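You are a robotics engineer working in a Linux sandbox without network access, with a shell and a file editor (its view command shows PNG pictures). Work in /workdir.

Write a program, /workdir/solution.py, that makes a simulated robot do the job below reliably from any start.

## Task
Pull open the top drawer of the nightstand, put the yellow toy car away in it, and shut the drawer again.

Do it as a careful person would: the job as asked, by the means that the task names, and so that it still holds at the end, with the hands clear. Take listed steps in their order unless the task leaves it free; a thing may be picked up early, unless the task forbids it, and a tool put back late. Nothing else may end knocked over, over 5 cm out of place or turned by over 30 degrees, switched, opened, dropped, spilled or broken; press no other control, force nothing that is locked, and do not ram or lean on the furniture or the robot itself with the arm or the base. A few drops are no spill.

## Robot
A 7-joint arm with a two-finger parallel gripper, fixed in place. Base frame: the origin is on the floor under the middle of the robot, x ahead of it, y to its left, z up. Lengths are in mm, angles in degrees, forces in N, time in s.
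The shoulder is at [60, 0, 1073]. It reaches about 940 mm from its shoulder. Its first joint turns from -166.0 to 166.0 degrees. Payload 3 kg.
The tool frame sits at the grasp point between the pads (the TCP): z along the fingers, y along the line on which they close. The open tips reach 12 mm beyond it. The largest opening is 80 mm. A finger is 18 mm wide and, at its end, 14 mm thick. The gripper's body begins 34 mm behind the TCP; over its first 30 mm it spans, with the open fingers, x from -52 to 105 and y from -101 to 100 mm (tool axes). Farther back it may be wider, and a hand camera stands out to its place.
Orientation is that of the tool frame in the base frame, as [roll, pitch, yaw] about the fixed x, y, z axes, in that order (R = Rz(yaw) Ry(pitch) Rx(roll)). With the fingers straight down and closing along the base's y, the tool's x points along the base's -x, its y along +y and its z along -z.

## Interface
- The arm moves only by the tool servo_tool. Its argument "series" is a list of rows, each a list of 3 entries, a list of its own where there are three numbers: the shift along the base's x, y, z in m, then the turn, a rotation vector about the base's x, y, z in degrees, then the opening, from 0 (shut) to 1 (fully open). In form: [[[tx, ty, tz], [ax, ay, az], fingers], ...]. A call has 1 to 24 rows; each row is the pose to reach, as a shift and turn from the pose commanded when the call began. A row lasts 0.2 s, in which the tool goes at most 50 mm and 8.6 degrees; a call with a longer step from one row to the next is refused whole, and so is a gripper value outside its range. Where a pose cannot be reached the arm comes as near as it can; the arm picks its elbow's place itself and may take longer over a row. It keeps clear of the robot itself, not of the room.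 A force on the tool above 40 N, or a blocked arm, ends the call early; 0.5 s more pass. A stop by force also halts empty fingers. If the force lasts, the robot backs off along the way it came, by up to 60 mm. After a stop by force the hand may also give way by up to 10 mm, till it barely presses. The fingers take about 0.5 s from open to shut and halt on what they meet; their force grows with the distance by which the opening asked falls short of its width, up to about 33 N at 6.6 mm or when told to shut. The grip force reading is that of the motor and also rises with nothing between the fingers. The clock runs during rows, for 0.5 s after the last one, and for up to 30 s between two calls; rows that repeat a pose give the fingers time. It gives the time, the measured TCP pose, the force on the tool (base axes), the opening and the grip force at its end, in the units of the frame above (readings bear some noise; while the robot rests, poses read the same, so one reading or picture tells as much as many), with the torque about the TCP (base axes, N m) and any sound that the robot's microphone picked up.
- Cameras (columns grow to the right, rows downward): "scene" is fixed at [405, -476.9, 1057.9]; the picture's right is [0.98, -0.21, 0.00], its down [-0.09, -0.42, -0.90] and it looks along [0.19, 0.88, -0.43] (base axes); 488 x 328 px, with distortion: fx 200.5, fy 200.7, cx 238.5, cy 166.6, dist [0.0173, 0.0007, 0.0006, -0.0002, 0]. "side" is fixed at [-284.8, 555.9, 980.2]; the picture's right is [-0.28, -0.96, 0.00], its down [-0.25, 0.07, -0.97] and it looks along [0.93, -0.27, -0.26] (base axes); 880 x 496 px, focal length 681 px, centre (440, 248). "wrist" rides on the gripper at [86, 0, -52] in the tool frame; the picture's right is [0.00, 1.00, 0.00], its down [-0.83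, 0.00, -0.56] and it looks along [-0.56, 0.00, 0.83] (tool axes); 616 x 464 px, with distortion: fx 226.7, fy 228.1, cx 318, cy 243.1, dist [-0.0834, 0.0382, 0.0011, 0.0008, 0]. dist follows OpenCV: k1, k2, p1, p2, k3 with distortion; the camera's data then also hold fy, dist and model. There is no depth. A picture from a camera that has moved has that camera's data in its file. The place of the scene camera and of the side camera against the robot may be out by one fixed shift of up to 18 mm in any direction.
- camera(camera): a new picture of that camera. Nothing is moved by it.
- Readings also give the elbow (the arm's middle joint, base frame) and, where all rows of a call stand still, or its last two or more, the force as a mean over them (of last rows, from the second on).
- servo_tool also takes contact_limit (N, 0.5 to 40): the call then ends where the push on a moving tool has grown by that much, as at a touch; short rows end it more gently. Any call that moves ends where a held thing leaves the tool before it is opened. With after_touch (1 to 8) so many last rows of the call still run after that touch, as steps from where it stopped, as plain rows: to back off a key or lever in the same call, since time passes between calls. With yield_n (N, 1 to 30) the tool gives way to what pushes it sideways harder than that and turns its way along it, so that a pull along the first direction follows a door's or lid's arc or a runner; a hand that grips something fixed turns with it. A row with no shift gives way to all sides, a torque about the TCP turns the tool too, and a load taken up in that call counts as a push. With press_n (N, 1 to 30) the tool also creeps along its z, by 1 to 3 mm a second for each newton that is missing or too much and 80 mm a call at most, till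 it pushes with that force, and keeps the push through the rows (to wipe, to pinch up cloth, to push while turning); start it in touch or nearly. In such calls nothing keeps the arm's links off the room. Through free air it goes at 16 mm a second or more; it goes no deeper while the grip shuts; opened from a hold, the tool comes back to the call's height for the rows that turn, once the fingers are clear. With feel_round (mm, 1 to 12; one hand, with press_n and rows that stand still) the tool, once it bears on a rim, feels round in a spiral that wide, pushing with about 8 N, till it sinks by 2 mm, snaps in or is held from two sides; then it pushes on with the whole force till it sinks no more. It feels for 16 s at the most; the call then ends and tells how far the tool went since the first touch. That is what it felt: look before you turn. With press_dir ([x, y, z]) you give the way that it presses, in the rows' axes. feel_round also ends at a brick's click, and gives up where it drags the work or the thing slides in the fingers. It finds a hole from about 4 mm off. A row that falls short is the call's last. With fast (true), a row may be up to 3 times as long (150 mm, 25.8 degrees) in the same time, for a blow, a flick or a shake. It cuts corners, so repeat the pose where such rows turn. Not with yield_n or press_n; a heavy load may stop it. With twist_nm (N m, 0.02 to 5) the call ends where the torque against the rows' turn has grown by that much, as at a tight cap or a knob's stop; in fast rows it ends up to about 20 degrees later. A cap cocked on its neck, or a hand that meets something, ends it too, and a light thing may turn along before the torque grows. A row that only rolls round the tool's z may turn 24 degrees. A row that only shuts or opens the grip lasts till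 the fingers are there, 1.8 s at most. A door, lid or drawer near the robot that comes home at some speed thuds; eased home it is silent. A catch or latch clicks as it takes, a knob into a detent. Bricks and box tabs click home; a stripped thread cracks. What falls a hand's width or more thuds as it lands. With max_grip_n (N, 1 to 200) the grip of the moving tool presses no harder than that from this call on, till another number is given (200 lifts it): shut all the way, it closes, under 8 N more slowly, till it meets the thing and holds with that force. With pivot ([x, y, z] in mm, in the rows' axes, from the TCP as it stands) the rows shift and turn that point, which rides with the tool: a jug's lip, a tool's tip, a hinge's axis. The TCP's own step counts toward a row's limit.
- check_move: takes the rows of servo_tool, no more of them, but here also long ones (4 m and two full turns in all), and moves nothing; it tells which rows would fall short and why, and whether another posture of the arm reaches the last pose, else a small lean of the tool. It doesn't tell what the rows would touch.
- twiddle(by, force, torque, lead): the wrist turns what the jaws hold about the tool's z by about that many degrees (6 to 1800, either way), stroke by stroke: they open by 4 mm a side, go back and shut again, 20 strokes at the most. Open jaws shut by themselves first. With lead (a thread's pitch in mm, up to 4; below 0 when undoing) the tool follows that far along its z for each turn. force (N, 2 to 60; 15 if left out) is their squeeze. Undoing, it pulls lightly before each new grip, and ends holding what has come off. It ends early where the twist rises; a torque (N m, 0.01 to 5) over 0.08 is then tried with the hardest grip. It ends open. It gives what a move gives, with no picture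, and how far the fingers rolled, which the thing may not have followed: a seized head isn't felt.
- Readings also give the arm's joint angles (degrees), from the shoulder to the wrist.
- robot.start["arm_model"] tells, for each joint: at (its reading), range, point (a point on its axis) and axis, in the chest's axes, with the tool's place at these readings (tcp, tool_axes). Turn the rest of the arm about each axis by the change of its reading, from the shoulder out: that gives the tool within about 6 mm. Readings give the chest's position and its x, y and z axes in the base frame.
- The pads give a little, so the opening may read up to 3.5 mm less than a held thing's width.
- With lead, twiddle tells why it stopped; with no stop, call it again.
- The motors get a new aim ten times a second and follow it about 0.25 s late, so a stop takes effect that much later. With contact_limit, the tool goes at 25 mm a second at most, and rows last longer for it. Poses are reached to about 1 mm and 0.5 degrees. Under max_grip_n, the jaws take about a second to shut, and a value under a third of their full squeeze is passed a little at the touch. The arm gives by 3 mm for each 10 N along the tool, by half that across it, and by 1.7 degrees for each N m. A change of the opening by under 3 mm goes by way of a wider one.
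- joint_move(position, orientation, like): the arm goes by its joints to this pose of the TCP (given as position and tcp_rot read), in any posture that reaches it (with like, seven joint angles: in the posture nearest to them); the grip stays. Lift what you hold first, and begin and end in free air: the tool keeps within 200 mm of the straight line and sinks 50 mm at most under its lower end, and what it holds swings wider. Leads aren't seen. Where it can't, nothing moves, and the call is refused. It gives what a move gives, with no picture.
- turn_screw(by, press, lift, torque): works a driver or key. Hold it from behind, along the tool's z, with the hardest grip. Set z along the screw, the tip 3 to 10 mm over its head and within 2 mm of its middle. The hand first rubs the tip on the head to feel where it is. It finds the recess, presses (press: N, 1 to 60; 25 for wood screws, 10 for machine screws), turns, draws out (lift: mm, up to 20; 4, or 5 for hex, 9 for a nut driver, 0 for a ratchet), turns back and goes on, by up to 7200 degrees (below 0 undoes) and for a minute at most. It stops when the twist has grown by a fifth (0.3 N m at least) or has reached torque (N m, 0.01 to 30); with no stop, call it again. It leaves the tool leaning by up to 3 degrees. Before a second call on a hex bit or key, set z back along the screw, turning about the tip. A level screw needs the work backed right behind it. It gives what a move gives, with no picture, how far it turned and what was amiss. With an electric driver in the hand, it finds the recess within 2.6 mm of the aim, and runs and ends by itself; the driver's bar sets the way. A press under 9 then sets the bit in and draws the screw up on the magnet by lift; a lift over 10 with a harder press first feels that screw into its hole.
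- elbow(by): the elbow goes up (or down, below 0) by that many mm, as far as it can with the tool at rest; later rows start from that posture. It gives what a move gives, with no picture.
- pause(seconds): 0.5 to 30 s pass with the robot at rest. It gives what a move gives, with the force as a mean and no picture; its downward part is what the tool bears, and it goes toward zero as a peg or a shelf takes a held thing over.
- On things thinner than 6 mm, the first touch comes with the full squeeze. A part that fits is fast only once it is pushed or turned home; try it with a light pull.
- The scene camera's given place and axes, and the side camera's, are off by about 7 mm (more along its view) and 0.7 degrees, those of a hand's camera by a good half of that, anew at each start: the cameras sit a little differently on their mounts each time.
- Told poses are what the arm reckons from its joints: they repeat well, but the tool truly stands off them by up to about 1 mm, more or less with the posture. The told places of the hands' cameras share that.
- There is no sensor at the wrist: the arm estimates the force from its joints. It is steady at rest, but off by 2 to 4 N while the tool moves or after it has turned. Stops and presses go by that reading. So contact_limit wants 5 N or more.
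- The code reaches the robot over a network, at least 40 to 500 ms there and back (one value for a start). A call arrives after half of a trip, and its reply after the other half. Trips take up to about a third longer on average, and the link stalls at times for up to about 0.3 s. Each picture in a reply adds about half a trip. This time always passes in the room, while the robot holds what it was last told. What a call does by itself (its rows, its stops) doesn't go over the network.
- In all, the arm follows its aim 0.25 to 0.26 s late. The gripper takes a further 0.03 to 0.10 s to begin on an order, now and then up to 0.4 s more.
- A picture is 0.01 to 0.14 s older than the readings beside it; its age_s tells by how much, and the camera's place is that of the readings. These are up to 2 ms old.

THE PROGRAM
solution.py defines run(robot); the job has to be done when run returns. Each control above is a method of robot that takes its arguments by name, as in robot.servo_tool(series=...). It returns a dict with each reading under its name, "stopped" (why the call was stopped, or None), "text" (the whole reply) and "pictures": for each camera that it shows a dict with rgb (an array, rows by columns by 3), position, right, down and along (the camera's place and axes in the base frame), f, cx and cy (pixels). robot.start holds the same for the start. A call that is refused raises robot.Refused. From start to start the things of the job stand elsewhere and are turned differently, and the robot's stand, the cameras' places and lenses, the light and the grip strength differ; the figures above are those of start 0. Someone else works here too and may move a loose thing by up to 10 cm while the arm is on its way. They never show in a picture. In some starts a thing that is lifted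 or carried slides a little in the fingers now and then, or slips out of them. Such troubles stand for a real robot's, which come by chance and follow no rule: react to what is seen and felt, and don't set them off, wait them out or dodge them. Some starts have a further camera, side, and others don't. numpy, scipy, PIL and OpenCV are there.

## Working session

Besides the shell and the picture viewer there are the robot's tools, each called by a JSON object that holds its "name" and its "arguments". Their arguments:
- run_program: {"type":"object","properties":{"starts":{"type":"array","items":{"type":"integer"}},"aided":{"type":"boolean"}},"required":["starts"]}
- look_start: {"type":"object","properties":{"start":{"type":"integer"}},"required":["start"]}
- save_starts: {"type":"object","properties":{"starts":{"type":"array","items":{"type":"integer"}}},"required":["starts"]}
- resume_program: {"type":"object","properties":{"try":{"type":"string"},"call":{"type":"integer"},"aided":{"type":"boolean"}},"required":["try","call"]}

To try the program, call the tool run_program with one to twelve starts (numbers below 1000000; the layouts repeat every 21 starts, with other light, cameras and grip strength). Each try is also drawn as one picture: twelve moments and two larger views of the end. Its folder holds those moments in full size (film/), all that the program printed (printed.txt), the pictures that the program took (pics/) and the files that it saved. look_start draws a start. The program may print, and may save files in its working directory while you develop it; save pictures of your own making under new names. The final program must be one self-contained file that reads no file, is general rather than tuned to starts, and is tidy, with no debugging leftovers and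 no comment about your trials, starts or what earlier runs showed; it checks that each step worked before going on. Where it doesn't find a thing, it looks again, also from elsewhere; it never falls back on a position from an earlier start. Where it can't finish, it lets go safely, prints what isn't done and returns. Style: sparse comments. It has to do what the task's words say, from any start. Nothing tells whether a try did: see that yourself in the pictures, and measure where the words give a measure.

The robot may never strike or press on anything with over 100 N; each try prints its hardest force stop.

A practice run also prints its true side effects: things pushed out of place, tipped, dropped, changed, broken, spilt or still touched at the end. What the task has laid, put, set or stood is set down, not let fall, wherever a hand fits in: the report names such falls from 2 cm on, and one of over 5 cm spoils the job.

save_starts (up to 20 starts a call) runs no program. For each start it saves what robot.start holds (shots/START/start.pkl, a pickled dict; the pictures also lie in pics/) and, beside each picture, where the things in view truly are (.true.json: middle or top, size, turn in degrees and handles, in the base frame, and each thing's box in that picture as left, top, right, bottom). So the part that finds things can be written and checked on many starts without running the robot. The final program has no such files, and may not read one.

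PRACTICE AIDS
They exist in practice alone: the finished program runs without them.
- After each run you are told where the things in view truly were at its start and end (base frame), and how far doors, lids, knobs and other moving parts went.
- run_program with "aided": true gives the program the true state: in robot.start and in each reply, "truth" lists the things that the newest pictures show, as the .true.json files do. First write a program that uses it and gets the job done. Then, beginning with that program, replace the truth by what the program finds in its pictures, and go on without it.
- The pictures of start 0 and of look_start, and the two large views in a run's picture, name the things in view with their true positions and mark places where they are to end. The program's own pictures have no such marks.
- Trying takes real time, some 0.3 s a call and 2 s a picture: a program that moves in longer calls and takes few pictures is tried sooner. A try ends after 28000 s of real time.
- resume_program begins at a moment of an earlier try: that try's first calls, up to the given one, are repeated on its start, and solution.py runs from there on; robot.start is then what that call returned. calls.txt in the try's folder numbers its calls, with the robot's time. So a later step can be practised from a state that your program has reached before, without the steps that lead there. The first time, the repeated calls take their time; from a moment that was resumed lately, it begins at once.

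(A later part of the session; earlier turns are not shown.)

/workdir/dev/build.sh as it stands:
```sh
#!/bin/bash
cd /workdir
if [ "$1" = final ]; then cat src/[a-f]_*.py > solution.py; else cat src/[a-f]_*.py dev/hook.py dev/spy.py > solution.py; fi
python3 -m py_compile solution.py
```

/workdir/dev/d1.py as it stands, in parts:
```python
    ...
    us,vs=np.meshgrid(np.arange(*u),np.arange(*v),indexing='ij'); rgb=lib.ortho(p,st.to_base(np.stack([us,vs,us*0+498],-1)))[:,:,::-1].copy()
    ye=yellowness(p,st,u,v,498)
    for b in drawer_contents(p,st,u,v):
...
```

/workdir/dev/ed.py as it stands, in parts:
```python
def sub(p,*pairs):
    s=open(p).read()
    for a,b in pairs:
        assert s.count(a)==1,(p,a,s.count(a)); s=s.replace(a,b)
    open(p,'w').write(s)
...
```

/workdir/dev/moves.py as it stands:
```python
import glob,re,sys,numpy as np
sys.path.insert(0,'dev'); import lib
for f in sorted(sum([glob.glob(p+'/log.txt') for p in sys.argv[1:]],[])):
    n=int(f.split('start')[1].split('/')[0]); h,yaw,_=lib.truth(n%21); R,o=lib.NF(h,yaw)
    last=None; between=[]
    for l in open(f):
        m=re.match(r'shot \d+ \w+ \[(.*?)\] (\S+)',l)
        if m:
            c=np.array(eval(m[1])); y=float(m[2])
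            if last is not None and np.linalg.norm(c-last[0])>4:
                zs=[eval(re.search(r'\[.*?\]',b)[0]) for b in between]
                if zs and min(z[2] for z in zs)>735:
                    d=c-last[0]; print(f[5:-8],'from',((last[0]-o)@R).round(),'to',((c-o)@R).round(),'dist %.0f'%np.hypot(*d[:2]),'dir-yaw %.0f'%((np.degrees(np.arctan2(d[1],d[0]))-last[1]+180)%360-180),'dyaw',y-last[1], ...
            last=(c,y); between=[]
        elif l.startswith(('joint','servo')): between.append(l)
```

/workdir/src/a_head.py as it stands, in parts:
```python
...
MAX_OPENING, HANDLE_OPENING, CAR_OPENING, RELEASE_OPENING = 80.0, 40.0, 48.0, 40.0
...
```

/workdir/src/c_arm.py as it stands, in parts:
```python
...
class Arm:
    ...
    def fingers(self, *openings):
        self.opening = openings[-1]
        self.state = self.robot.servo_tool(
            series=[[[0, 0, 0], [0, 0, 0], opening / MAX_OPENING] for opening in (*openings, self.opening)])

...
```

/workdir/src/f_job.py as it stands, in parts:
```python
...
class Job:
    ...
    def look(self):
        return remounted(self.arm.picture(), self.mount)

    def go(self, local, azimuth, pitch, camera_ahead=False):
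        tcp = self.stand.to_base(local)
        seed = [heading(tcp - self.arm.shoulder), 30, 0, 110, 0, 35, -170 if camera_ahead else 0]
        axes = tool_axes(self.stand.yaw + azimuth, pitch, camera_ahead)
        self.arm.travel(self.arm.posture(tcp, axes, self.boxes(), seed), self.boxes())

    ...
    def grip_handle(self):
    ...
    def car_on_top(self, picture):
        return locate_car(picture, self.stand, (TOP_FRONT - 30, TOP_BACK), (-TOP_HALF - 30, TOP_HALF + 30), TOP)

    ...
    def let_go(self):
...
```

```bash
cd /workdir && cat src/f_job.py
```

```text
# ---------------------------------------------------------------- the job

PULL, PUSH_PAST = 245.0, 4.0
HOVER, LIFT = 45.0, 30.0
PRESS_SPOTS = ((0, 10), (20, 3), (30, 0))  # roof, axle and end, along and above the car's middle


class Job:
    def __init__(self, robot):
        self.arm = Arm(robot)
        self.cameras = robot.start["pictures"]
        self.stand = None
        self.mount = np.zeros(6)
        self.views = []
        self.out = 0.0
        self.contents = []
        self.handle_grip = None

    def boxes(self):
        return self.stand.obstacles(self.out, self.contents)

    def look(self):
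        return remounted(self.arm.picture(), self.mount)

    def go(self, local, azimuth, pitch, camera_ahead=False):
        tcp = self.stand.to_base(local)
        seed = [heading(tcp - self.arm.shoulder), 30, 0, 110, 0, 35, -170 if camera_ahead else 0]
        axes = tool_axes(self.stand.yaw + azimuth, pitch, camera_ahead)
        self.arm.travel(self.arm.posture(tcp, axes, self.boxes(), seed), self.boxes())

    def refine(self):
        self.views.append(self.arm.picture())
        self.stand, self.mount, _ = fit_front(self.stand, self.mount, self.views)

    def find_nightstand(self):
        arm = self.arm
        votes = sum(tolerant_votes(picture, name == "wrist") for name, picture in self.cameras.items())
        for azimuth in (heading(winner(votes)[0].origin - arm.shoulder), 0, 45, -45, 90, -90):
            arm.travel(np.array([azimuth, -18, 0, 140, 0, 48, 0], float), np.array(ROBOT_STAND))
            votes = votes + tolerant_votes(arm.picture(), True)
            self.stand, lead = winner(votes)
            if lead > 1.3:
                break
        else:
            raise Failed("the nightstand was not found")
        for back, aside, height in ((180, 70, 770), (200, 100, 720), (220, 50, 790)):
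            self.views = []
            for side in (1, -1):
                self.go((-back, side * aside, height), -side * 15, 80)
                self.views.append(arm.picture())
                votes = votes + 2 * tolerant_votes(self.views[-1], True)
            self.stand, self.mount, share = fit_rough_front(winner(votes)[0], self.views)
            if share > 0.6:
                return
        raise Failed("the drawer fronts were not made out")

    def plan_handle(self):
        """Postures that hold the bar the same way with the drawer shut and pulled out."""
        arm, stand = self.arm, self.stand
        shut, pulled = stand.obstacles(-PUSH_PAST, with_handle=False), stand.obstacles(PULL, with_handle=False)

        def residual(both):
            tcp, axes, clear = arm.clearances(both[:7], shut, HANDLE_OPENING)
            end, end_axes, end_clear = arm.clearances(both[7:], pulled, HANDLE_OPENING)
            off, (_, closing, along) = (tcp - stand.handle(-PUSH_PAST)) @ stand.axes, axes.T @ stand.axes
            pitch = np.degrees(np.arctan2(-along[2], along[0]))
            depth = off @ rot(Y, pitch)[:, 0]
            return np.r_[closing[1] * 300, off @ closing * 3, (depth - 1) * 0.8, off[1] * 0.06,
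                         beyond(abs(off[1]), 24), (pitch - 10) * 0.1, along[1] * 2,
                         (end - tcp + stand.inward * PULL + axes[:, 2] * 35) * 0.5, turn_between(axes, end_axes),
                         beyond(6, clear), beyond(15, end_clear) * 0.3, arm.strain(both[:7]), arm.strain(both[7:])]

        azimuth = heading(stand.origin - arm.shoulder)
        seeds = [[azimuth - side * 15, 85, 0, 70, side * 145, 55, roll, azimuth - side * 25, 78, 0, 115, side * 135, 85, roll]
                 for side in (-1, 1) for roll in (-90, 90)]
        both, cost = arm.solve(residual, seeds if self.handle_grip is None else [self.handle_grip.ravel()])
        if cost > 60:
            raise Failed("the handle is out of reach")
        self.handle_grip = both.reshape(2, 7)

    def handle_pose(self, out):
        tcp, axes = self.arm.forward(self.handle_grip[0])[:2]
        return tcp - self.stand.inward * (out + PUSH_PAST), axes

    def hand_out(self):
        return (self.handle_pose(0)[0] - self.arm.tcp) @ self.stand.inward

    def face_handle(self, out, back):
        """Bring the hand in front of where the handle is when pulled out by `out`."""
        arm, (shut, pulled) = self.arm, self.handle_grip
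        tcp, axes = self.handle_pose(out)
        seed = shut + (pulled - shut) * (out + back) / (PULL + 35)
        arm.travel(arm.posture(tcp - axes[:, 2] * back, axes, self.boxes(), seed, room=8), self.boxes())
        return tcp, axes

    def grip_handle(self):
        arm = self.arm
        for _ in range(3):
            tcp, axes = self.face_handle(self.out, 35)
            if not arm.move(tcp, axes, step=5, contact_limit=12):
                arm.grip(BAR_THICKNESS)
                if self.holds_handle():
                    return
                arm.fingers(HANDLE_OPENING)
            arm.shift(-axes[:, 2] * 35)
            if not self.out:
                self.refine()
                self.plan_handle()
        raise Failed("the handle could not be gripped")

    def holds_handle(self):
        return abs(self.arm.width - BAR_THICKNESS) < 5

    def leave_handle(self):
        arm = self.arm
        arm.fingers(HANDLE_OPENING)
        self.out = max(self.hand_out(), 0)
        arm.shift(-arm.axes[:, 2] * 35)

    def open_drawer(self):
        arm, inward = self.arm, self.stand.inward
        arm.fingers(HANDLE_OPENING)
        self.plan_handle()
        for _ in range(3):
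            self.face_handle(75, 35)
            self.refine()
            self.plan_handle()
            self.grip_handle()
            arm.shift(-inward * 12, step=3)
            arm.shift(-inward * (PULL - 12), step=10)
            if self.holds_handle() and self.hand_out() > PULL - 25:
                return self.leave_handle()
            # back to a known state: the open fingertips push the drawer in
            arm.fingers(HANDLE_OPENING)
            arm.shift(inward * (self.hand_out() + 20), step=4, contact_limit=15)
            self.leave_handle()
        raise Failed("the drawer did not come out far enough")

    def shut_drawer(self):
        arm, inward = self.arm, self.stand.inward
        self.contents = []
        arm.fingers(HANDLE_OPENING)
        self.grip_handle()
        for goal, step in ((self.out - 12, 3), (20, 9.5), (6, 2)):
            if arm.shift(inward * (self.hand_out() - goal), step=step):
                raise Failed("something blocks the drawer")
        running = arm.force @ inward
        for _ in range(8):
            pressing = arm.shift(inward * 2, step=0.35, contact_limit=12) or arm.force @ inward < running - 9
            if self.hand_out() < (4 if pressing else -PUSH_PAST):
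                break
        else:
            raise Failed("the drawer did not go all the way in")
        self.leave_handle()
        self.face_handle(75, 35)

    def drawer_area(self):
        return (FRONT + FRONT_THICKNESS + 4 - self.out, INSIDE_BACK - 4 - self.out), (4 - INSIDE_HALF, INSIDE_HALF - 4)

    def view_drawer(self, side=0):
        self.go((90 - self.out - 40 * abs(side), 70 * side, 780), 0, 62, camera_ahead=True)
        return self.look()

    def car_in_drawer(self, picture):
        return locate_car(picture, self.stand, *self.drawer_area(), DRAWER_FLOOR)

    def car_on_top(self, picture):
        return locate_car(picture, self.stand, (TOP_FRONT - 30, TOP_BACK), (-TOP_HALF - 30, TOP_HALF + 30), TOP)

    def find_car(self):
        for spot in ((120, -220), (230, -220), (40, -120), (30, 80)):
            spot = np.array([*spot, TOP + 175])
            azimuth = heading(self.stand.to_base(spot) - self.arm.shoulder) - self.stand.yaw
            self.go(spot - rot(Z, azimuth) @ X * 90, azimuth, 56, camera_ahead=True)
            car = self.car_on_top(self.look())
            if car:
                return car
        raise Failed("the yellow car was not found")

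    def reach_for(self, residual, car):
        """The best posture, preferring the present one, and its worst shortfall."""
        azimuth = heading(car.middle - self.arm.shoulder)
        near = self.arm.solve(residual, [self.arm.joints])
        other = self.arm.solve(residual, [[azimuth, 72, swivel, 55, 0, 32, roll]
                                          for swivel, roll in ((15, -200), (0, -160), (0, -100), (0, 95))])
        joints = near[0] if near[1] < other[1] + 0.5 else other[0]
        return joints, np.abs(residual(joints)).max()

    def plan_grasp(self, car):
        """A posture with the pads at the car's sides."""
        arm, boxes, across = self.arm, self.boxes(), np.cross(Z, car.along)

        def residual(joints):
            tcp, axes, clear = arm.clearances(joints, boxes, CAR_OPENING)
            off = tcp + axes @ [-4 * axes[2, 0], 0, 6] - car.middle
            return np.r_[asin(axes[:, 1] @ car.along) * 0.3, asin(axes[2, 1]) * 0.4, (asin(axes[2, 0]) - 14) * 0.09,
                         off @ car.along * 0.25, off @ across, off[2], beyond(0, clear) * 4,
                         beyond(38, joints[3]) * 0.3, arm.strain(joints)]
        return self.reach_for(residual, car)

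    def plan_press(self, car):
        """A posture with one fingertip on the car, and how far from its middle the arm has to stay."""
        arm = self.arm
        toward = car.along * np.sign((arm.shoulder - car.middle) @ car.along)

        def with_finger(side):
            def residual(joints):
                tcp, axes, clear = arm.clearances(joints, boxes, MAX_OPENING)
                miss = fingertip(tcp, axes, side) - car.middle - toward * offset - Z * height
                return np.r_[miss, asin(axes[2, 1]) * 0.15, (asin(axes[2, 0]) - 20) * 0.07,
                             beyond(3, clear) * 2, beyond(40, joints[3]) * 0.4, arm.strain(joints)]
            return self.reach_for(residual, car)

        for offset, height in PRESS_SPOTS:
            boxes = np.vstack([self.boxes(), shifted(self.boxes(), -toward * min(offset * 2, 40))])
            joints, shortfall = min(map(with_finger, (-1, 1)), key=lambda plan: plan[1])
            if shortfall < 4:
                return joints, offset
        raise Failed("the car is out of reach")

    def plan_slide(self, car, tcp, axes, lengthwise):
        """The shift that brings the car nearest to the arm, keeping it off the edges and the things around."""
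        body, hand, things = car_spheres(car), HAND + HAND_SPREAD * MAX_OPENING, self.boxes()[1:]
        centres, radii = np.vstack([body[:, :3], hand[:, :3] @ axes.T + tcp]), np.r_[body[:, 3], hand[:, 3]]
        wheels = car.middle + (body[[0, 1, -2, -1], :3] - car.middle) * 0.8

        def room(shift):
            u, v, _ = self.stand.to_local(wheels + shift).T
            return np.r_[box_distances(centres + shift, things).min(1) - radii - 3,
                         u.min() - TOP_FRONT - 22, TOP_HALF - np.abs(v).max() - 16]

        needed = np.minimum(room(np.zeros(3)), 0) - 0.5
        angles = np.r_[-12:13:3, 168:193:3] if lengthwise else range(0, 360, 3)
        shifts = [rot(Z, angle) @ car.along * length for angle in angles for length in (15, 30, 45, 60)]
        shifts = [s for s in shifts if all((room(s * part) >= needed).all() for part in (0.25, 0.5, 0.75, 1))]
        slide = min([np.zeros(3), *shifts], key=lambda s: np.linalg.norm(car.middle + s - self.arm.shoulder))
        if not slide.any():
            raise Failed("the car is hemmed in")
        return slide

    def draw_nearer(self, tcp, axes, slide):
        """Slide the car toward the arm under a fingertip."""
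        arm = self.arm
        if not arm.move(tcp + Z * 14, axes, step=5, contact_limit=10):
            if arm.move(tcp - Z * 5, axes, step=1, contact_limit=5):
                arm.shift(-Z * 1.5)
                arm.shift(slide, step=3)
        arm.shift(Z * 8, step=2)
        arm.shift(Z * (HOVER - 8) - axes[:, 0] * 20)

    def grasp(self, car, tcp, axes):
        arm = self.arm
        if not arm.move(tcp + Z * 24, axes, step=5, contact_limit=10):
            arm.move(tcp, axes, step=3, contact_limit=8)
        if np.linalg.norm(arm.tcp - tcp) < 3:
            arm.grip(CAR_WIDTH)
            if self.holds_car():
                arm.load = car_spheres(car)
                arm.load[:, :3] = (arm.load[:, :3] - arm.tcp) @ arm.axes
                return True
            arm.fingers(CAR_OPENING)
        arm.move(tcp + Z * HOVER, axes)
        return False

    def holds_car(self):
        return self.arm.opening == 0 and 10 < self.arm.width < CAR_WIDTH + 6

    def pick_car(self):
        arm, car = self.arm, self.find_car()
        for attempt in range(14):
            joints, shortfall = self.plan_grasp(car)
            in_reach = shortfall < (2.3 if arm.opening == CAR_OPENING else 1.9)
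            if not in_reach:
                joints, offset = self.plan_press(car)
            tcp, axes = arm.forward(joints)[:2]
            arm.fingers(CAR_OPENING if in_reach else MAX_OPENING)
            arm.travel(arm.posture(tcp + Z * HOVER - axes[:, 0] * 20, axes, self.boxes(), joints, room=8), self.boxes())
            seen = self.car_on_top(self.look())
            if seen and np.linalg.norm(seen.middle - car.middle) < 3 + attempt / 3 and abs(seen.along @ car.along) > 0.99:
                tcp = tcp + seen.middle - car.middle
                if not in_reach:
                    self.draw_nearer(tcp, axes, self.plan_slide(seen, tcp, axes, lengthwise=offset > 0))
                elif self.grasp(seen, tcp, axes):
                    return
                seen = self.car_on_top(self.look())
            car = seen or self.find_car()
        raise Failed("the car could not be picked up")

    def plan_carry(self):
        """Postures that take the held car low over the top and down to just above the drawer's floor."""
        arm, stand, boxes = self.arm, self.stand, self.boxes()
        start, up, middle = arm.joints, arm.axes[2], arm.load[:, :3].mean(0)
        area, all_the_way_down = self.drawer_area(), boxes + [0, 0, -100, 0, 0, 100, 0, 0]

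        def resting(joints):
            tcp, axes, clear = arm.clearances(joints, all_the_way_down, RELEASE_OPENING)
            outside = np.abs(stand.to_local(tcp)[:2] - np.mean(area, 1)) - np.ptp(area, 1) / 2
            lowest = tcp[2] + (arm.load[:, :3] @ axes[2] - arm.load[:, 3]).min()
            return np.r_[lowest - DRAWER_FLOOR, (axes @ up)[:2] * 8, beyond(10, clear) * 0.7,
                         beyond(outside, -20), joints[4] * 0.015, arm.strain(joints)]

        seeds = [arm.posture(stand.to_base([u - self.out, 0, DRAWER_FLOOR + 15]), tool_axes(stand.yaw + azimuth, 80, True),
                             boxes, [start[0], 75, 0, 90, 0, 8, -170], room=-np.inf)
                 for u in (110, 180) for azimuth in (-42, 42)]
        end, cost = arm.solve(resting, seeds)
        if cost > 40:
            raise Failed("there is no room for the car in the drawer")
        u, v, z = stand.to_local(arm.tcp + arm.axes @ middle) + Z * LIFT
        tcp, axes = arm.forward(end)[:2]
        place = stand.to_local(tcp + axes @ middle)
        corners = np.array([(u, v, z), (min(u, 60), v, z), (38, np.clip(v, -110, 110), z),
                            (place[0] - 25, place[1], z)])
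        marks = [corners[0]]
        for corner in corners[1:]:
            marks.extend(np.linspace(marks[-1], corner, round(np.linalg.norm(corner - marks[-1]) / 50) + 1)[1:])
        path = [start]
        for mark in marks:
            path.append(arm.posture(stand.to_base(mark) - arm.axes @ middle, arm.axes, boxes, path[-1], room=10))
        for offset in ((-25, 0, z - place[2]), (-15, 0, 100), (0, 0, 25)):
            path.append(arm.posture(tcp + stand.axes @ offset, axes, boxes, end, room=10))
        return path[1:], tcp, axes

    def put_down(self):
        arm = self.arm
        path, tcp, axes = self.plan_carry()
        if arm.shift(Z * 15, step=4):
            raise Stopped("the car was not lifted")
        for joints in path:
            arm.travel(joints, self.boxes())
            if not self.holds_car():
                raise Stopped("the car slipped")
        arm.move(tcp - Z * 9, axes, step=1.5, contact_limit=6)
        arm.fingers(CAR_WIDTH + 3, RELEASE_OPENING)
        arm.load = NO_LOAD
        for joints in path[:-4:-1]:
            arm.travel(joints, self.boxes())

    def put_car_away(self):
        self.contents = drawer_contents(self.view_drawer(), self.stand, *self.drawer_area())
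        for _ in range(6):
            self.pick_car()
            try:
                self.put_down()
            except Stopped:
                self.let_go()
            if any(self.car_in_drawer(self.view_drawer(side)) for side in (0, 1, -1)):
                return
        raise Failed("the car did not stay in the fingers")

    def let_go(self):
        arm = self.arm
        if self.holds_car() and len(arm.load):
            arm.shift(Z * (DRAWER_FLOOR - arm.tcp[2]), step=4, contact_limit=7)
            arm.fingers(RELEASE_OPENING)
            arm.shift(Z * HOVER)
        elif self.holds_handle():
            self.leave_handle()
        arm.load = NO_LOAD


def run(robot):
    job = Job(robot)

    def done(*steps):
        try:
            for step in steps:
                step()
            return True
        except (Failed, robot.Refused) as trouble:
            print(f"Gave up: {trouble}.")
            job.let_go()
            return False

    if not done(job.find_nightstand, job.open_drawer):
        return print("Not done: opening the drawer, putting the car in it and shutting it.")
    if not done(job.put_car_away):
        print("Not done: putting the car in the drawer.")
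    if not done(job.shut_drawer):
        print("Not done: shutting the drawer.")
```

```bash
cd /workdir && cat src/d_vision.py && sed -i 's/    ye=yellowness(p,st,u,v,498)/    _r,_g,_b,_s=level_map(p,st,u,v,498); ye=(_g-_b)\/(_g+_b)/' dev/d1.py && dev/build.sh && OMP_NUM_THREADS=1 python3 dev/d1.py
```

```text
# ---------------------------------------------------------------- cameras

def project(picture, points):
    d = np.asarray(points, float) - picture["position"]
    depth = d @ picture["along"]
    safe = np.maximum(depth, 1e-3)
    x, y = np.clip(d @ picture["right"] / safe, -3, 3), np.clip(d @ picture["down"] / safe, -3, 3)
    k1, k2, p1, p2, k3 = picture.get("dist", np.zeros(5))
    r2 = np.minimum(x * x + y * y, 3.5)
    gain = 1 + k1 * r2 + k2 * r2 ** 2 + k3 * r2 ** 3
    column = picture["f"] * (x * gain + 2 * p1 * x * y + p2 * (r2 + 2 * x * x)) + picture["cx"]
    row = picture.get("fy", picture["f"]) * (y * gain + p1 * (r2 + 2 * y * y) + 2 * p2 * x * y) + picture["cy"]
    return np.stack([column, row], -1), depth


def in_view(picture, pixels, depth):
    rows, columns = picture["rgb"].shape[:2]
    return (depth > 20) & (pixels > 5).all(-1) & (pixels < [columns - 6, rows - 6]).all(-1)


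def remounted(picture, mount):
    """The picture with its camera shifted and turned (in its own axes) by the mount's error."""
    axes = np.column_stack([picture["right"], picture["down"], picture["along"]])
    right, down, along = (axes @ Rotation.from_rotvec(mount[3:], degrees=True).as_matrix()).T
    return dict(picture, position=picture["position"] + axes @ mount[:3], right=right, down=down, along=along)


def log_grey(picture):
    return np.log(picture["rgb"].astype(np.float32).mean(2) + 8)


# ---------------------------------------------------------------- finding the nightstand

CELL, POOL = 3.0, 3
SEARCH_YAW, SEARCH_V, SEARCH_U = np.arange(-135, 135, 1.5), np.arange(-801, 801, CELL), np.arange(351, 999, CELL)


def front_votes(picture, lift=0.0):
    """How well each pose (yaw, v, u) explains the dark drawer gaps and the bright handle bars."""
    grey = log_grey(picture)
    ridge = cv2.GaussianBlur(grey, (0, 0), 0.7) - cv2.GaussianBlur(grey, (0, 0), 2.0)
    ridge = np.clip(ridge / np.sqrt(cv2.GaussianBlur(ridge ** 2, (0, 0), 5) + 0.008 ** 2), -2, 2)
    knots = np.arange(-1100, 1101, 8 * CELL)
    xs, ys = np.meshgrid(knots, knots)
    corner = knots[0] - 3.5 * CELL

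    def from_above(heights):
        total = 0
        for z in heights:
            pixels, depth = project(picture, np.stack([xs, ys, np.full_like(xs, z + lift)], -1))
            pixels[depth < 50] = np.nan
            pixels = cv2.resize(pixels.astype(np.float32), None, fx=8, fy=8)
            total = total + cv2.remap(ridge, np.nan_to_num(pixels, nan=-9), None, cv2.INTER_LINEAR)
        return total / len(heights)

    def support(response):
        return np.sqrt(np.maximum(response + 0.1, 0))

    maps = np.dstack([from_above(GAP_HEIGHTS[:5]), from_above(BAR_HEIGHTS),
                      from_above(np.r_[470:620:15, 285:430:15, 100:245:30])])
    half, votes = round(DRAWER_HALF / CELL), []
    for yaw in SEARCH_YAW:
        turn = rot(Z, yaw)[:2, :2]
        warp = np.c_[turn, (turn @ [SEARCH_U[0], SEARCH_V[0]] - corner) / CELL]
        level, bars, upright = cv2.split(cv2.warpAffine(
            maps, warp, (len(SEARCH_U), len(SEARCH_V)), flags=cv2.INTER_LINEAR | cv2.WARP_INVERSE_MAP))
        gaps = support(-cv2.blur(level, (1, 2 * half)))
        gaps *= np.sqrt(support(-np.roll(upright, half, 0)) * support(-np.roll(upright, -half, 0)))
        bars = cv2.dilate(cv2.blur(bars, (1, round(BAR_LENGTH / CELL))), np.ones((1, 3)))
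        score = np.roll(gaps, -round(FRONT / CELL), 1) * np.sqrt(np.maximum(bars, 0) + 0.15)
        eye_u, eye_v = picture["position"][:2] @ turn
        score *= SEARCH_U - eye_u > 80 + 0.25 * np.abs(SEARCH_V[:, None] - eye_v)  # not seen edge-on
        votes.append(cv2.dilate(score, np.ones((POOL, POOL)))[1::POOL, 1::POOL].copy())
    return np.array(votes)


def tolerant_votes(picture, on_wrist):
    if on_wrist:
        votes = front_votes(picture)
        return 0.8 * ndimage.maximum_filter(votes, 3) + 0.2 * votes
    votes = np.max([front_votes(picture, lift) for lift in (-14, 0, 14)], axis=0)
    return 0.9 * ndimage.maximum_filter(votes, (5, 9, 9)) + 0.1 * votes


def winner(votes):
    """The pose with the most votes, and how many times more it has than any unlike pose."""
    cell = np.unravel_index(votes.argmax(), votes.shape)
    others = votes.copy()
    others[tuple(slice(max(at - reach, 0), at + reach) for at, reach in zip(cell, (10, 25, 12)))] = 0
    yaw = SEARCH_YAW[cell[0]]
    x, y, _ = rot(Z, yaw) @ [SEARCH_U[cell[2] * POOL + 1], SEARCH_V[cell[1] * POOL + 1], 0]
    return Nightstand(x, y, yaw), votes[cell] / others.max()


def front_lines():
    """Points on the front's lines, their directions, and whether each is a dark gap or an edge."""
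    lines = [((FRONT, -175, z), (FRONT, 175, z), 16, True) for z in GAP_HEIGHTS[:5]]
    lines += [((TOP_FRONT, -270, z), (TOP_FRONT, 270, z), 20, False) for z in (TOP, TOP_UNDER)]
    for side in (-1, 1):
        for upper, lower in zip(GAP_HEIGHTS[::2], GAP_HEIGHTS[1::2]):
            lines.append(((FRONT, side * DRAWER_HALF, upper - 8), (FRONT, side * DRAWER_HALF, lower + 8), 10, True))
        lines.append(((TOP_FRONT + 10, side * TOP_HALF, TOP), (TOP_FRONT + 200, side * TOP_HALF, TOP), 10, False))
    points = np.vstack([np.linspace(a, b, n) for a, b, n, _ in lines])
    directions = np.vstack([[np.sign(np.subtract(b, a))] * n for a, b, n, _ in lines])
    return points, directions, np.concatenate([[gap] * n for _, _, n, gap in lines])


def trace_lines(picture, points, directions, is_gap, reach):
    """The nearest line pixel within `reach` of each point, the line's normal there, and a weight."""
    pixels, depth = project(picture, points)
    along = project(picture, points + directions)[0] - pixels
    along /= np.linalg.norm(along, axis=1, keepdims=True) + 1e-9
    normal = along[:, ::-1] * [1, -1]
    offsets = np.arange(-reach - 4, reach + 4.01, 0.25)
    grid = (pixels[:, None, None] + offsets[:, None, None] * normal[:, None, None]
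            + np.arange(-3.0, 4.0)[:, None] * along[:, None, None])
    profile = ndimage.map_coordinates(log_grey(picture), [grid[..., 1], grid[..., 0]], order=1, mode="nearest").mean(2)
    valley = ndimage.gaussian_filter1d(profile - profile.mean(1, keepdims=True), 4, order=2) * 16
    edge = np.abs(ndimage.gaussian_filter1d(profile, 4, order=1)) * 4
    response, offsets = np.where(is_gap[:, None], valley, edge)[:, 16:-16], offsets[16:-16]
    peak, strength = response.argmax(1), response.max(1)
    seen = in_view(picture, pixels, depth) & (pixels[:, 1] < FINGER_ROW)
    found = seen & (peak > 0) & (peak < len(offsets) - 1) & (strength > 0.008)
    return pixels + normal * offsets[peak, None], normal, np.minimum(strength / 0.03, 1) * found, seen


def fit_front(stand, mount, pictures):
    """Refine the nightstand's pose and the wrist camera's mount. Also gives the share of gaps that fit."""
    points, directions, is_gap = front_lines()
    values = np.r_[stand.origin[:2], stand.yaw, mount]

    def misses(values):
        placed = Nightstand(*values[:3]).to_base(points)
        return np.array([((project(remounted(picture, values[3:]), placed)[0] - pixels) * normal).sum(1)
                         for picture, (pixels, normal, _, _) in zip(pictures, traces)])

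    for reach in (6, 4, 3, 2, 2):
        stand = Nightstand(*values[:3])
        traces = [trace_lines(remounted(picture, values[3:]), stand.to_base(points), directions @ stand.axes.T,
                              is_gap, reach) for picture in pictures]
        weights = np.array([trace[2] for trace in traces])
        values = least_squares(lambda v: np.r_[(misses(v) * weights).ravel(), v[3:6] / 5, v[6:] / 0.6],
                               values, loss="soft_l1", f_scale=0.3).x
    seen = np.array([trace[3] for trace in traces]) & is_gap
    fitting = (np.abs(misses(values)) < 1) & (weights > 0) & seen
    return Nightstand(*values[:3]), values[3:], fitting.sum() / max(seen.sum(), 1)


def centred(stand, pictures):
    """The nightstand shifted sideways so that the handle bars lie in its middle."""
    across, contrast = np.arange(-160.0, 161), 0
    bars = stand.to_base([[(0, v, z) for v in across] for z in BAR_HEIGHTS[:2]])
    for picture in pictures:
        grey, pixels = log_grey(picture), project(picture, bars)[0].astype(np.float32)
        ridge = np.abs(cv2.GaussianBlur(grey, (0, 0), 0.8) - cv2.GaussianBlur(grey, (0, 0), 4))
        contrast = contrast + cv2.remap(np.minimum(ridge, 0.12), pixels, None, cv2.INTER_LINEAR).sum(0)
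    return stand.moved(0, across[ndimage.uniform_filter1d(contrast, int(BAR_LENGTH), mode="constant").argmax()], 0)


def fit_rough_front(stand, pictures):
    """The best of the fits from several guesses around a rough pose."""
    def from_guess(guess):
        guess, mount, _ = fit_front(centred(guess, pictures), np.zeros(6), pictures)
        return fit_front(centred(guess, [remounted(picture, mount) for picture in pictures]), mount, pictures)

    guesses = [stand.moved(u, 0, turn) for u in (-12, 0, 12) for turn in (-2.5, 0, 2.5)]
    return max(map(from_guess, guesses), key=lambda fit: fit[2])
```

View /workdir/dev/c.png

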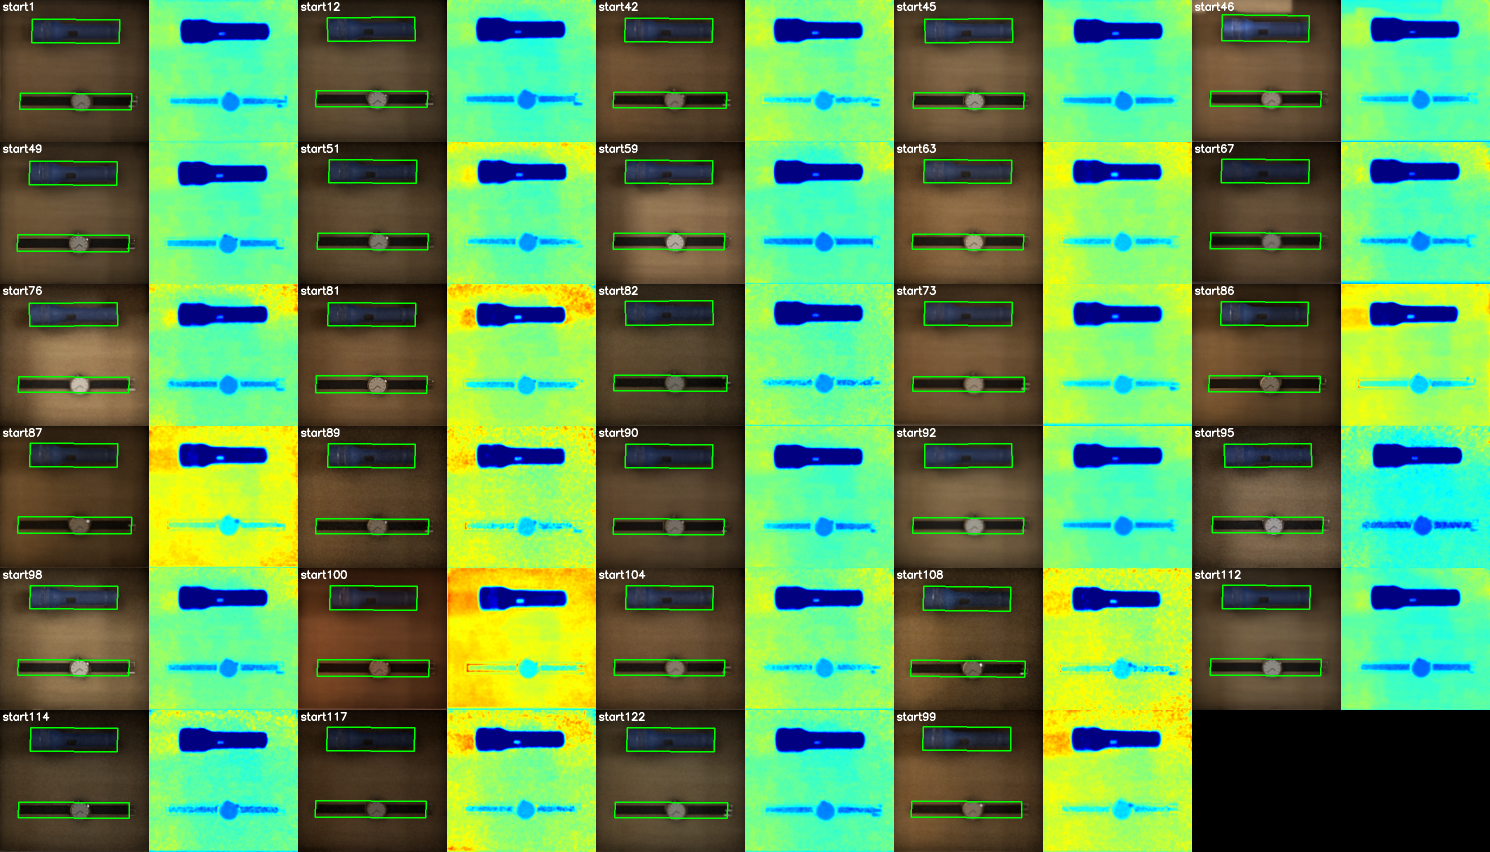

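```bash
cd /workdir && cat dev/fake.py dev/hook.py dev/spy.py dev/ev.sh dev/ed.py; ls runs | tail -12; tail -30 runs/*start100/printed.txt | cut -c1-260
```

```text
import glob,pickle,sys,time
sys.path.insert(0,'dev')
import lib
exec(''.join(open(f).read() for f in sorted(glob.glob('src/[a-f]_*.py'))))
np.set_printoptions(precision=0,suppress=True,linewidth=200)
V='-v' in sys.argv
class Fake:
    def __init__(s,i):
        s.start=lib.load(i); s.arm=Arm(s); s.q=s.arm.joints; s.w=80; s.n=0; s.job=None; s.hold=10
    def st(s,tag):
        p,R=s.arm.forward(s.q)[:2]; s.n+=1
        if V:
            cl=s.job.arm.clearances(s.q,s.job.boxes(),s.w)[2]
            print('  ',tag,s.job.stand.to_local(p),s.q,'w',s.w,'clear %.0f #%d'%(cl.min(),cl.argmin()))
        return {'position':p,'tcp_rot':Rotation.from_matrix(R).as_euler('xyz',degrees=True),'joint angles':s.q,'width':s.w,'stopped':None,'wrist_force':[0,0,0]}
    def joint_move(s,position,orientation,like): s.q=np.array(like); return s.st('joint')
    def servo_tool(s,series,**k):
        p,R=s.arm.forward(s.q)[:2]; t,a,w=series[-1]; p=p+np.array(t)*1000; R=Rotation.from_rotvec(a,degrees=True).as_matrix()@R; q0=s.q
        def res(q):
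            P,A=s.arm.forward(q)[:2]; return np.r_[P-p,turn_between(A,R)*3,(q-q0)*.01]
        s.q=s.arm.solve(res,[q0])[0]; s.w=max(w*80,s.hold)
        if np.abs(res(s.q)[:6]).max()>1: print('   SHORT',res(s.q)[:6])
        return s.st('servo')
CONT=[turned_box((-131,0),(180,44),(486,530),90,0),turned_box((12,0),(240,40),(486,526),90,0)]
def trial(i,carpos=None):
    h,yaw,c=lib.truth(i); r=Fake(i); j=r.job=Job(r); a=j.arm; j.stand=st=Nightstand(h[0],h[1],np.degrees(yaw))
    car=[Car(np.array([*c['centre'][:2],701.]),rot(Z,c['yaw'])@X)]
    if carpos is not None: car=[Car(st.to_base([*carpos[:2],701]),rot(Z,st.yaw+carpos[2])@X)]
    j.look=lambda:None; j.refine=lambda:1; j.car_on_top=lambda p:car[0]
    out=[]
    def draw(tcp,axes,sl):
        c=car[0]; out.append(f'press r {np.hypot(*(c.middle-a.shoulder)[:2]):.0f} s {j.plan_press(c)[1]} roll {asin(axes[2,1]):.0f} q4 {j.plan_press(c)[0][3]:.0f}'); a.move(tcp,axes); a.shift(sl); cl=a.clearances(a.joints,j.boxes(),80)[2]; a.shift(Z*HOVER-axes[:,0]*20); car[0]=Car(c.middle+sl,c.along)
        out.append(f'drag>{st.to_local(car[0].middle)[:2]} cl {cl.min():.0f}#{cl.argmin()}')
    j.draw_nearer=draw
    t=time.time()
    try:
        j.go((-180,-70,770),15,80); j.open_drawer(); j.view_drawer(); j.contents=CONT; r.hold=26
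        j.pick_car(); up=a.axes[2]; out.append(f'grasp pitch {90-asin(up[0]):.0f} q {a.joints} c {j.plan_grasp(car[0])[1]:.1f}')
        path,tcp,axes=j.plan_carry(); out.append(f'place {st.to_local(tcp)} az {heading(axes[:,0])-st.yaw:.0f} tilt {90-asin((axes@up)[2]):.0f} q {path[-1]}')
        j.put_down(); j.view_drawer(); r.hold=10; j.shut_drawer()
    except Failed as e: out.append('FAILED '+str(e))
    print(i,carpos if carpos is not None else '',' | '.join(out),'calls',r.n,'%.0fs'%(time.time()-t),flush=True)
if __name__=='__main__':
    for i in [int(x) for x in sys.argv[1:] if x!='-v']: trial(i)

import pickle as _pk, time as _time
np.set_printoptions(precision=1, suppress=True, linewidth=200)
_LOG = []
def log(*a):
    with open('log.txt', 'a') as f: print(*a, file=f)
class Spy:
    def __init__(s, r): s.r = r; s.start = r.start; s.Refused = r.Refused; s.truth = {}; s.n = 0; s.note(r.start)
    def note(s, r):
        for t in r.get('truth', []) or []:
            if t['name'] == 'top nightstand drawer' and 'handles' in t: s.truth['drawer'] = t
            if t['name'] == 'toy car' and t['centre'][2] not in (747, 826): s.truth['car'] = t
    def __getattr__(s, name):
        def call(**kw):
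            try: r = getattr(s.r, name)(**kw)
            except s.r.Refused as e:
                log('REFUSED', name, str(e)[:300]); raise
            s.note(r)
            if name == 'camera':
                s.n += 1; _pk.dump((r['pictures'][kw['camera']], dict(s.truth)), open('shot%02d.pkl' % s.n, 'wb'))
                c = s.truth.get('car', {}); log('shot', s.n, kw['camera'], c.get('centre', ''), c.get('yaw', ''), c.get('tilt', ''), s.truth.get('drawer', {}).get('now', ''))
            elif 'position' in r:
                extra = [l for l in r['text'].split('\n') if l.split(':')[0] not in ('t', 'position', 'tcp_rot', 'wrist_force', 'wrist_torque', 'width', 'grip_force', 'joint angles', 'elbow', 'chest position', 'chest axes', "joints allow a turn about the tool's z of", 'stops so far')]
                log(name[:5], r['t'], r['position'], np.round(r['joint angles']).astype(int), 'F', r['wrist_force'], 'w', r['width'], r['grip_force'], ' | '.join(extra)[:260])
            return r
        return call

def true_stand(robot):
    d = robot.truth['drawer']; h = np.array(d['handles'][0]) - np.array(d['axis']) * d['now']
    return Nightstand(h[0], h[1], heading(-np.array(d['axis'])))

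_run = run
def _wrap(cls, name, show):
    f = getattr(cls, name)
    def g(self, *a, **k):
        r = f(self, *a, **k); log('##', name, show(self, r)); return r
    setattr(cls, name, g)
def _car(j, c):
    if c is None: return None
    t = j.arm.robot.truth.get('car')
    return j.stand.to_local(c.middle), round(heading(c.along) - j.stand.yaw), *((('err along/across', ((c.middle - t['centre']) @ rot(Z, t['yaw']))[:2], round((heading(c.along) - t['yaw'] + 90) % 180 - 90))) if t else ())
_wrap(Job, 'car_on_top', _car); _wrap(Job, 'car_in_drawer', _car)
_wrap(Job, 'refine', lambda j, r: (j.stand.origin, round(j.stand.yaw, 2), j.mount, round(fit_front(j.stand, j.mount, j.views)[2], 2), j.arm.robot.truth.get('drawer', {}).get('handles'), _pk.dump((j.stand.origin, j.stand.yaw, j.mount), open('fit.pkl', 'wb'))))
_wrap(Job, 'plan_grasp', lambda j, r: (r[0].round(), round(r[1], 1)))
_wrap(Job, 'plan_press', lambda j, r: (r[0].round(), j.arm.forward(r[0])[0], r[1]))
_wrap(Job, 'plan_slide', lambda j, r: r @ j.stand.axes)
_wrap(Job, 'plan_carry', lambda j, r: (j.stand.to_local(r[1]), r[1], np.array(j.contents).round()[:, :7].tolist()))
_wrap(Job, 'leave_handle', lambda j, r: j.out)
def run(robot):
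    np.set_printoptions(legacy='1.25')
    try: _run(Spy(robot))
    except Failed as e: print('FAILED', e); log('FAILED', e)
#!/bin/bash
for r in runs/$1*; do echo == $r; dev/lg.sh $r/log.txt | grep -E 'TOUCH|REFUSED|stopped|thud|short|reach|left|sound|heard|None$' | sed -E 's/\] \[[^]]*\] F/] F/' | cut -c1-170; done; python3 dev/moves.py "runs/$1*"
def sub(p,*pairs):
    s=open(p).read()
    for a,b in pairs:
        assert s.count(a)==1,(p,a,s.count(a)); s=s.replace(a,b)
    open(p,'w').write(s)
def between(p,a,b,new):
    s=open(p).read(); i=s.index(a); j=s.index(b,i) if b else len(s); open(p,'w').write(s[:i]+new+s[j:])
017_start92
017_start95
017_start98
018_start87
019_start100
019_start104
019_start108
019_start112
019_start114
019_start117
019_start122
019_start99
Gave up: there is no room for the car in the drawer.
Not done: putting the car in the drawer.
Gave up: there is no clear way for the arm.
Not done: shutting the drawer.
```

```bash
cd /workdir && cat > /tmp/e.py <<'EOF'
import sys; sys.path.insert(0,'dev')
from ed import *
sub('src/f_job.py',
('''    def view_drawer(self, side=0):
        self.go((90 - self.out - 40 * abs(side), 70 * side, 780), 0, 62, camera_ahead=True)
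        return self.look()
''','''    def go_over_drawer(self, side=0):
        self.go((90 - self.out - 40 * abs(side), 70 * side, 780), 0, 62, camera_ahead=True)

    def view_drawer(self, side=0):
        self.go_over_drawer(side)
        return self.look()
'''),
('''        self.contents = []
        arm.fingers(HANDLE_OPENING)
        self.grip_handle()
''','''        arm.fingers(HANDLE_OPENING)
        self.go_over_drawer()
        self.grip_handle()
'''),
('''                self.let_go()
            if any(''','''                self.let_go()
                if self.car_on_top(self.look()):
                    continue
            if any('''))
EOF
python3 /tmp/e.py && dev/build.sh && OMP_NUM_THREADS=1 python3 dev/fake.py 0 16
```

```text
0  press r 860 s 0 roll -0 q4 40 | drag>[  60. -224.] cl 19#2 | grasp pitch 67 q [ 33.  73.  -7.  61.  39.  32. 115.] c 0.8 | place [-63.  28. 509.] az 44 tilt 13 q [  33.   80.   14.   81.  -34.   13. -201.] | FAILED there is no room for the arm calls 67 26s
16  grasp pitch 64 q [  6.  84.  -3.  40.  32.  41. 115.] c 1.1 | place [-64. -21. 510.] az -44 tilt 14 q [  19.   73.   -5.  100.    0.   -3. -163.] | FAILED there is no room for the arm calls 62 11s
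```

```bash
cd /workdir && cat > /tmp/e.py <<'EOF'
import sys; sys.path.insert(0,'dev')
from ed import *
sub('src/f_job.py',
('''        self.go_over_drawer()
        self.grip_handle()
''','''        self.go_over_drawer()
        self.contents = []
        self.grip_handle()
'''))
EOF
python3 /tmp/e.py && dev/build.sh && OMP_NUM_THREADS=1 python3 dev/fake.py 0 16
```

```text
0  press r 860 s 0 roll -0 q4 40 | drag>[  60. -224.] cl 19#2 | grasp pitch 67 q [ 33.  73.  -7.  61.  39.  32. 115.] c 0.8 | place [-63.  28. 509.] az 44 tilt 13 q [  33.   80.   14.   81.  -34.   13. -201.] calls 68 27s
16  grasp pitch 64 q [  6.  84.  -3.  40.  32.  41. 115.] c 1.1 | place [-64. -21. 510.] az -44 tilt 14 q [  19.   73.   -5.  100.    0.   -3. -163.] calls 63 11s
```

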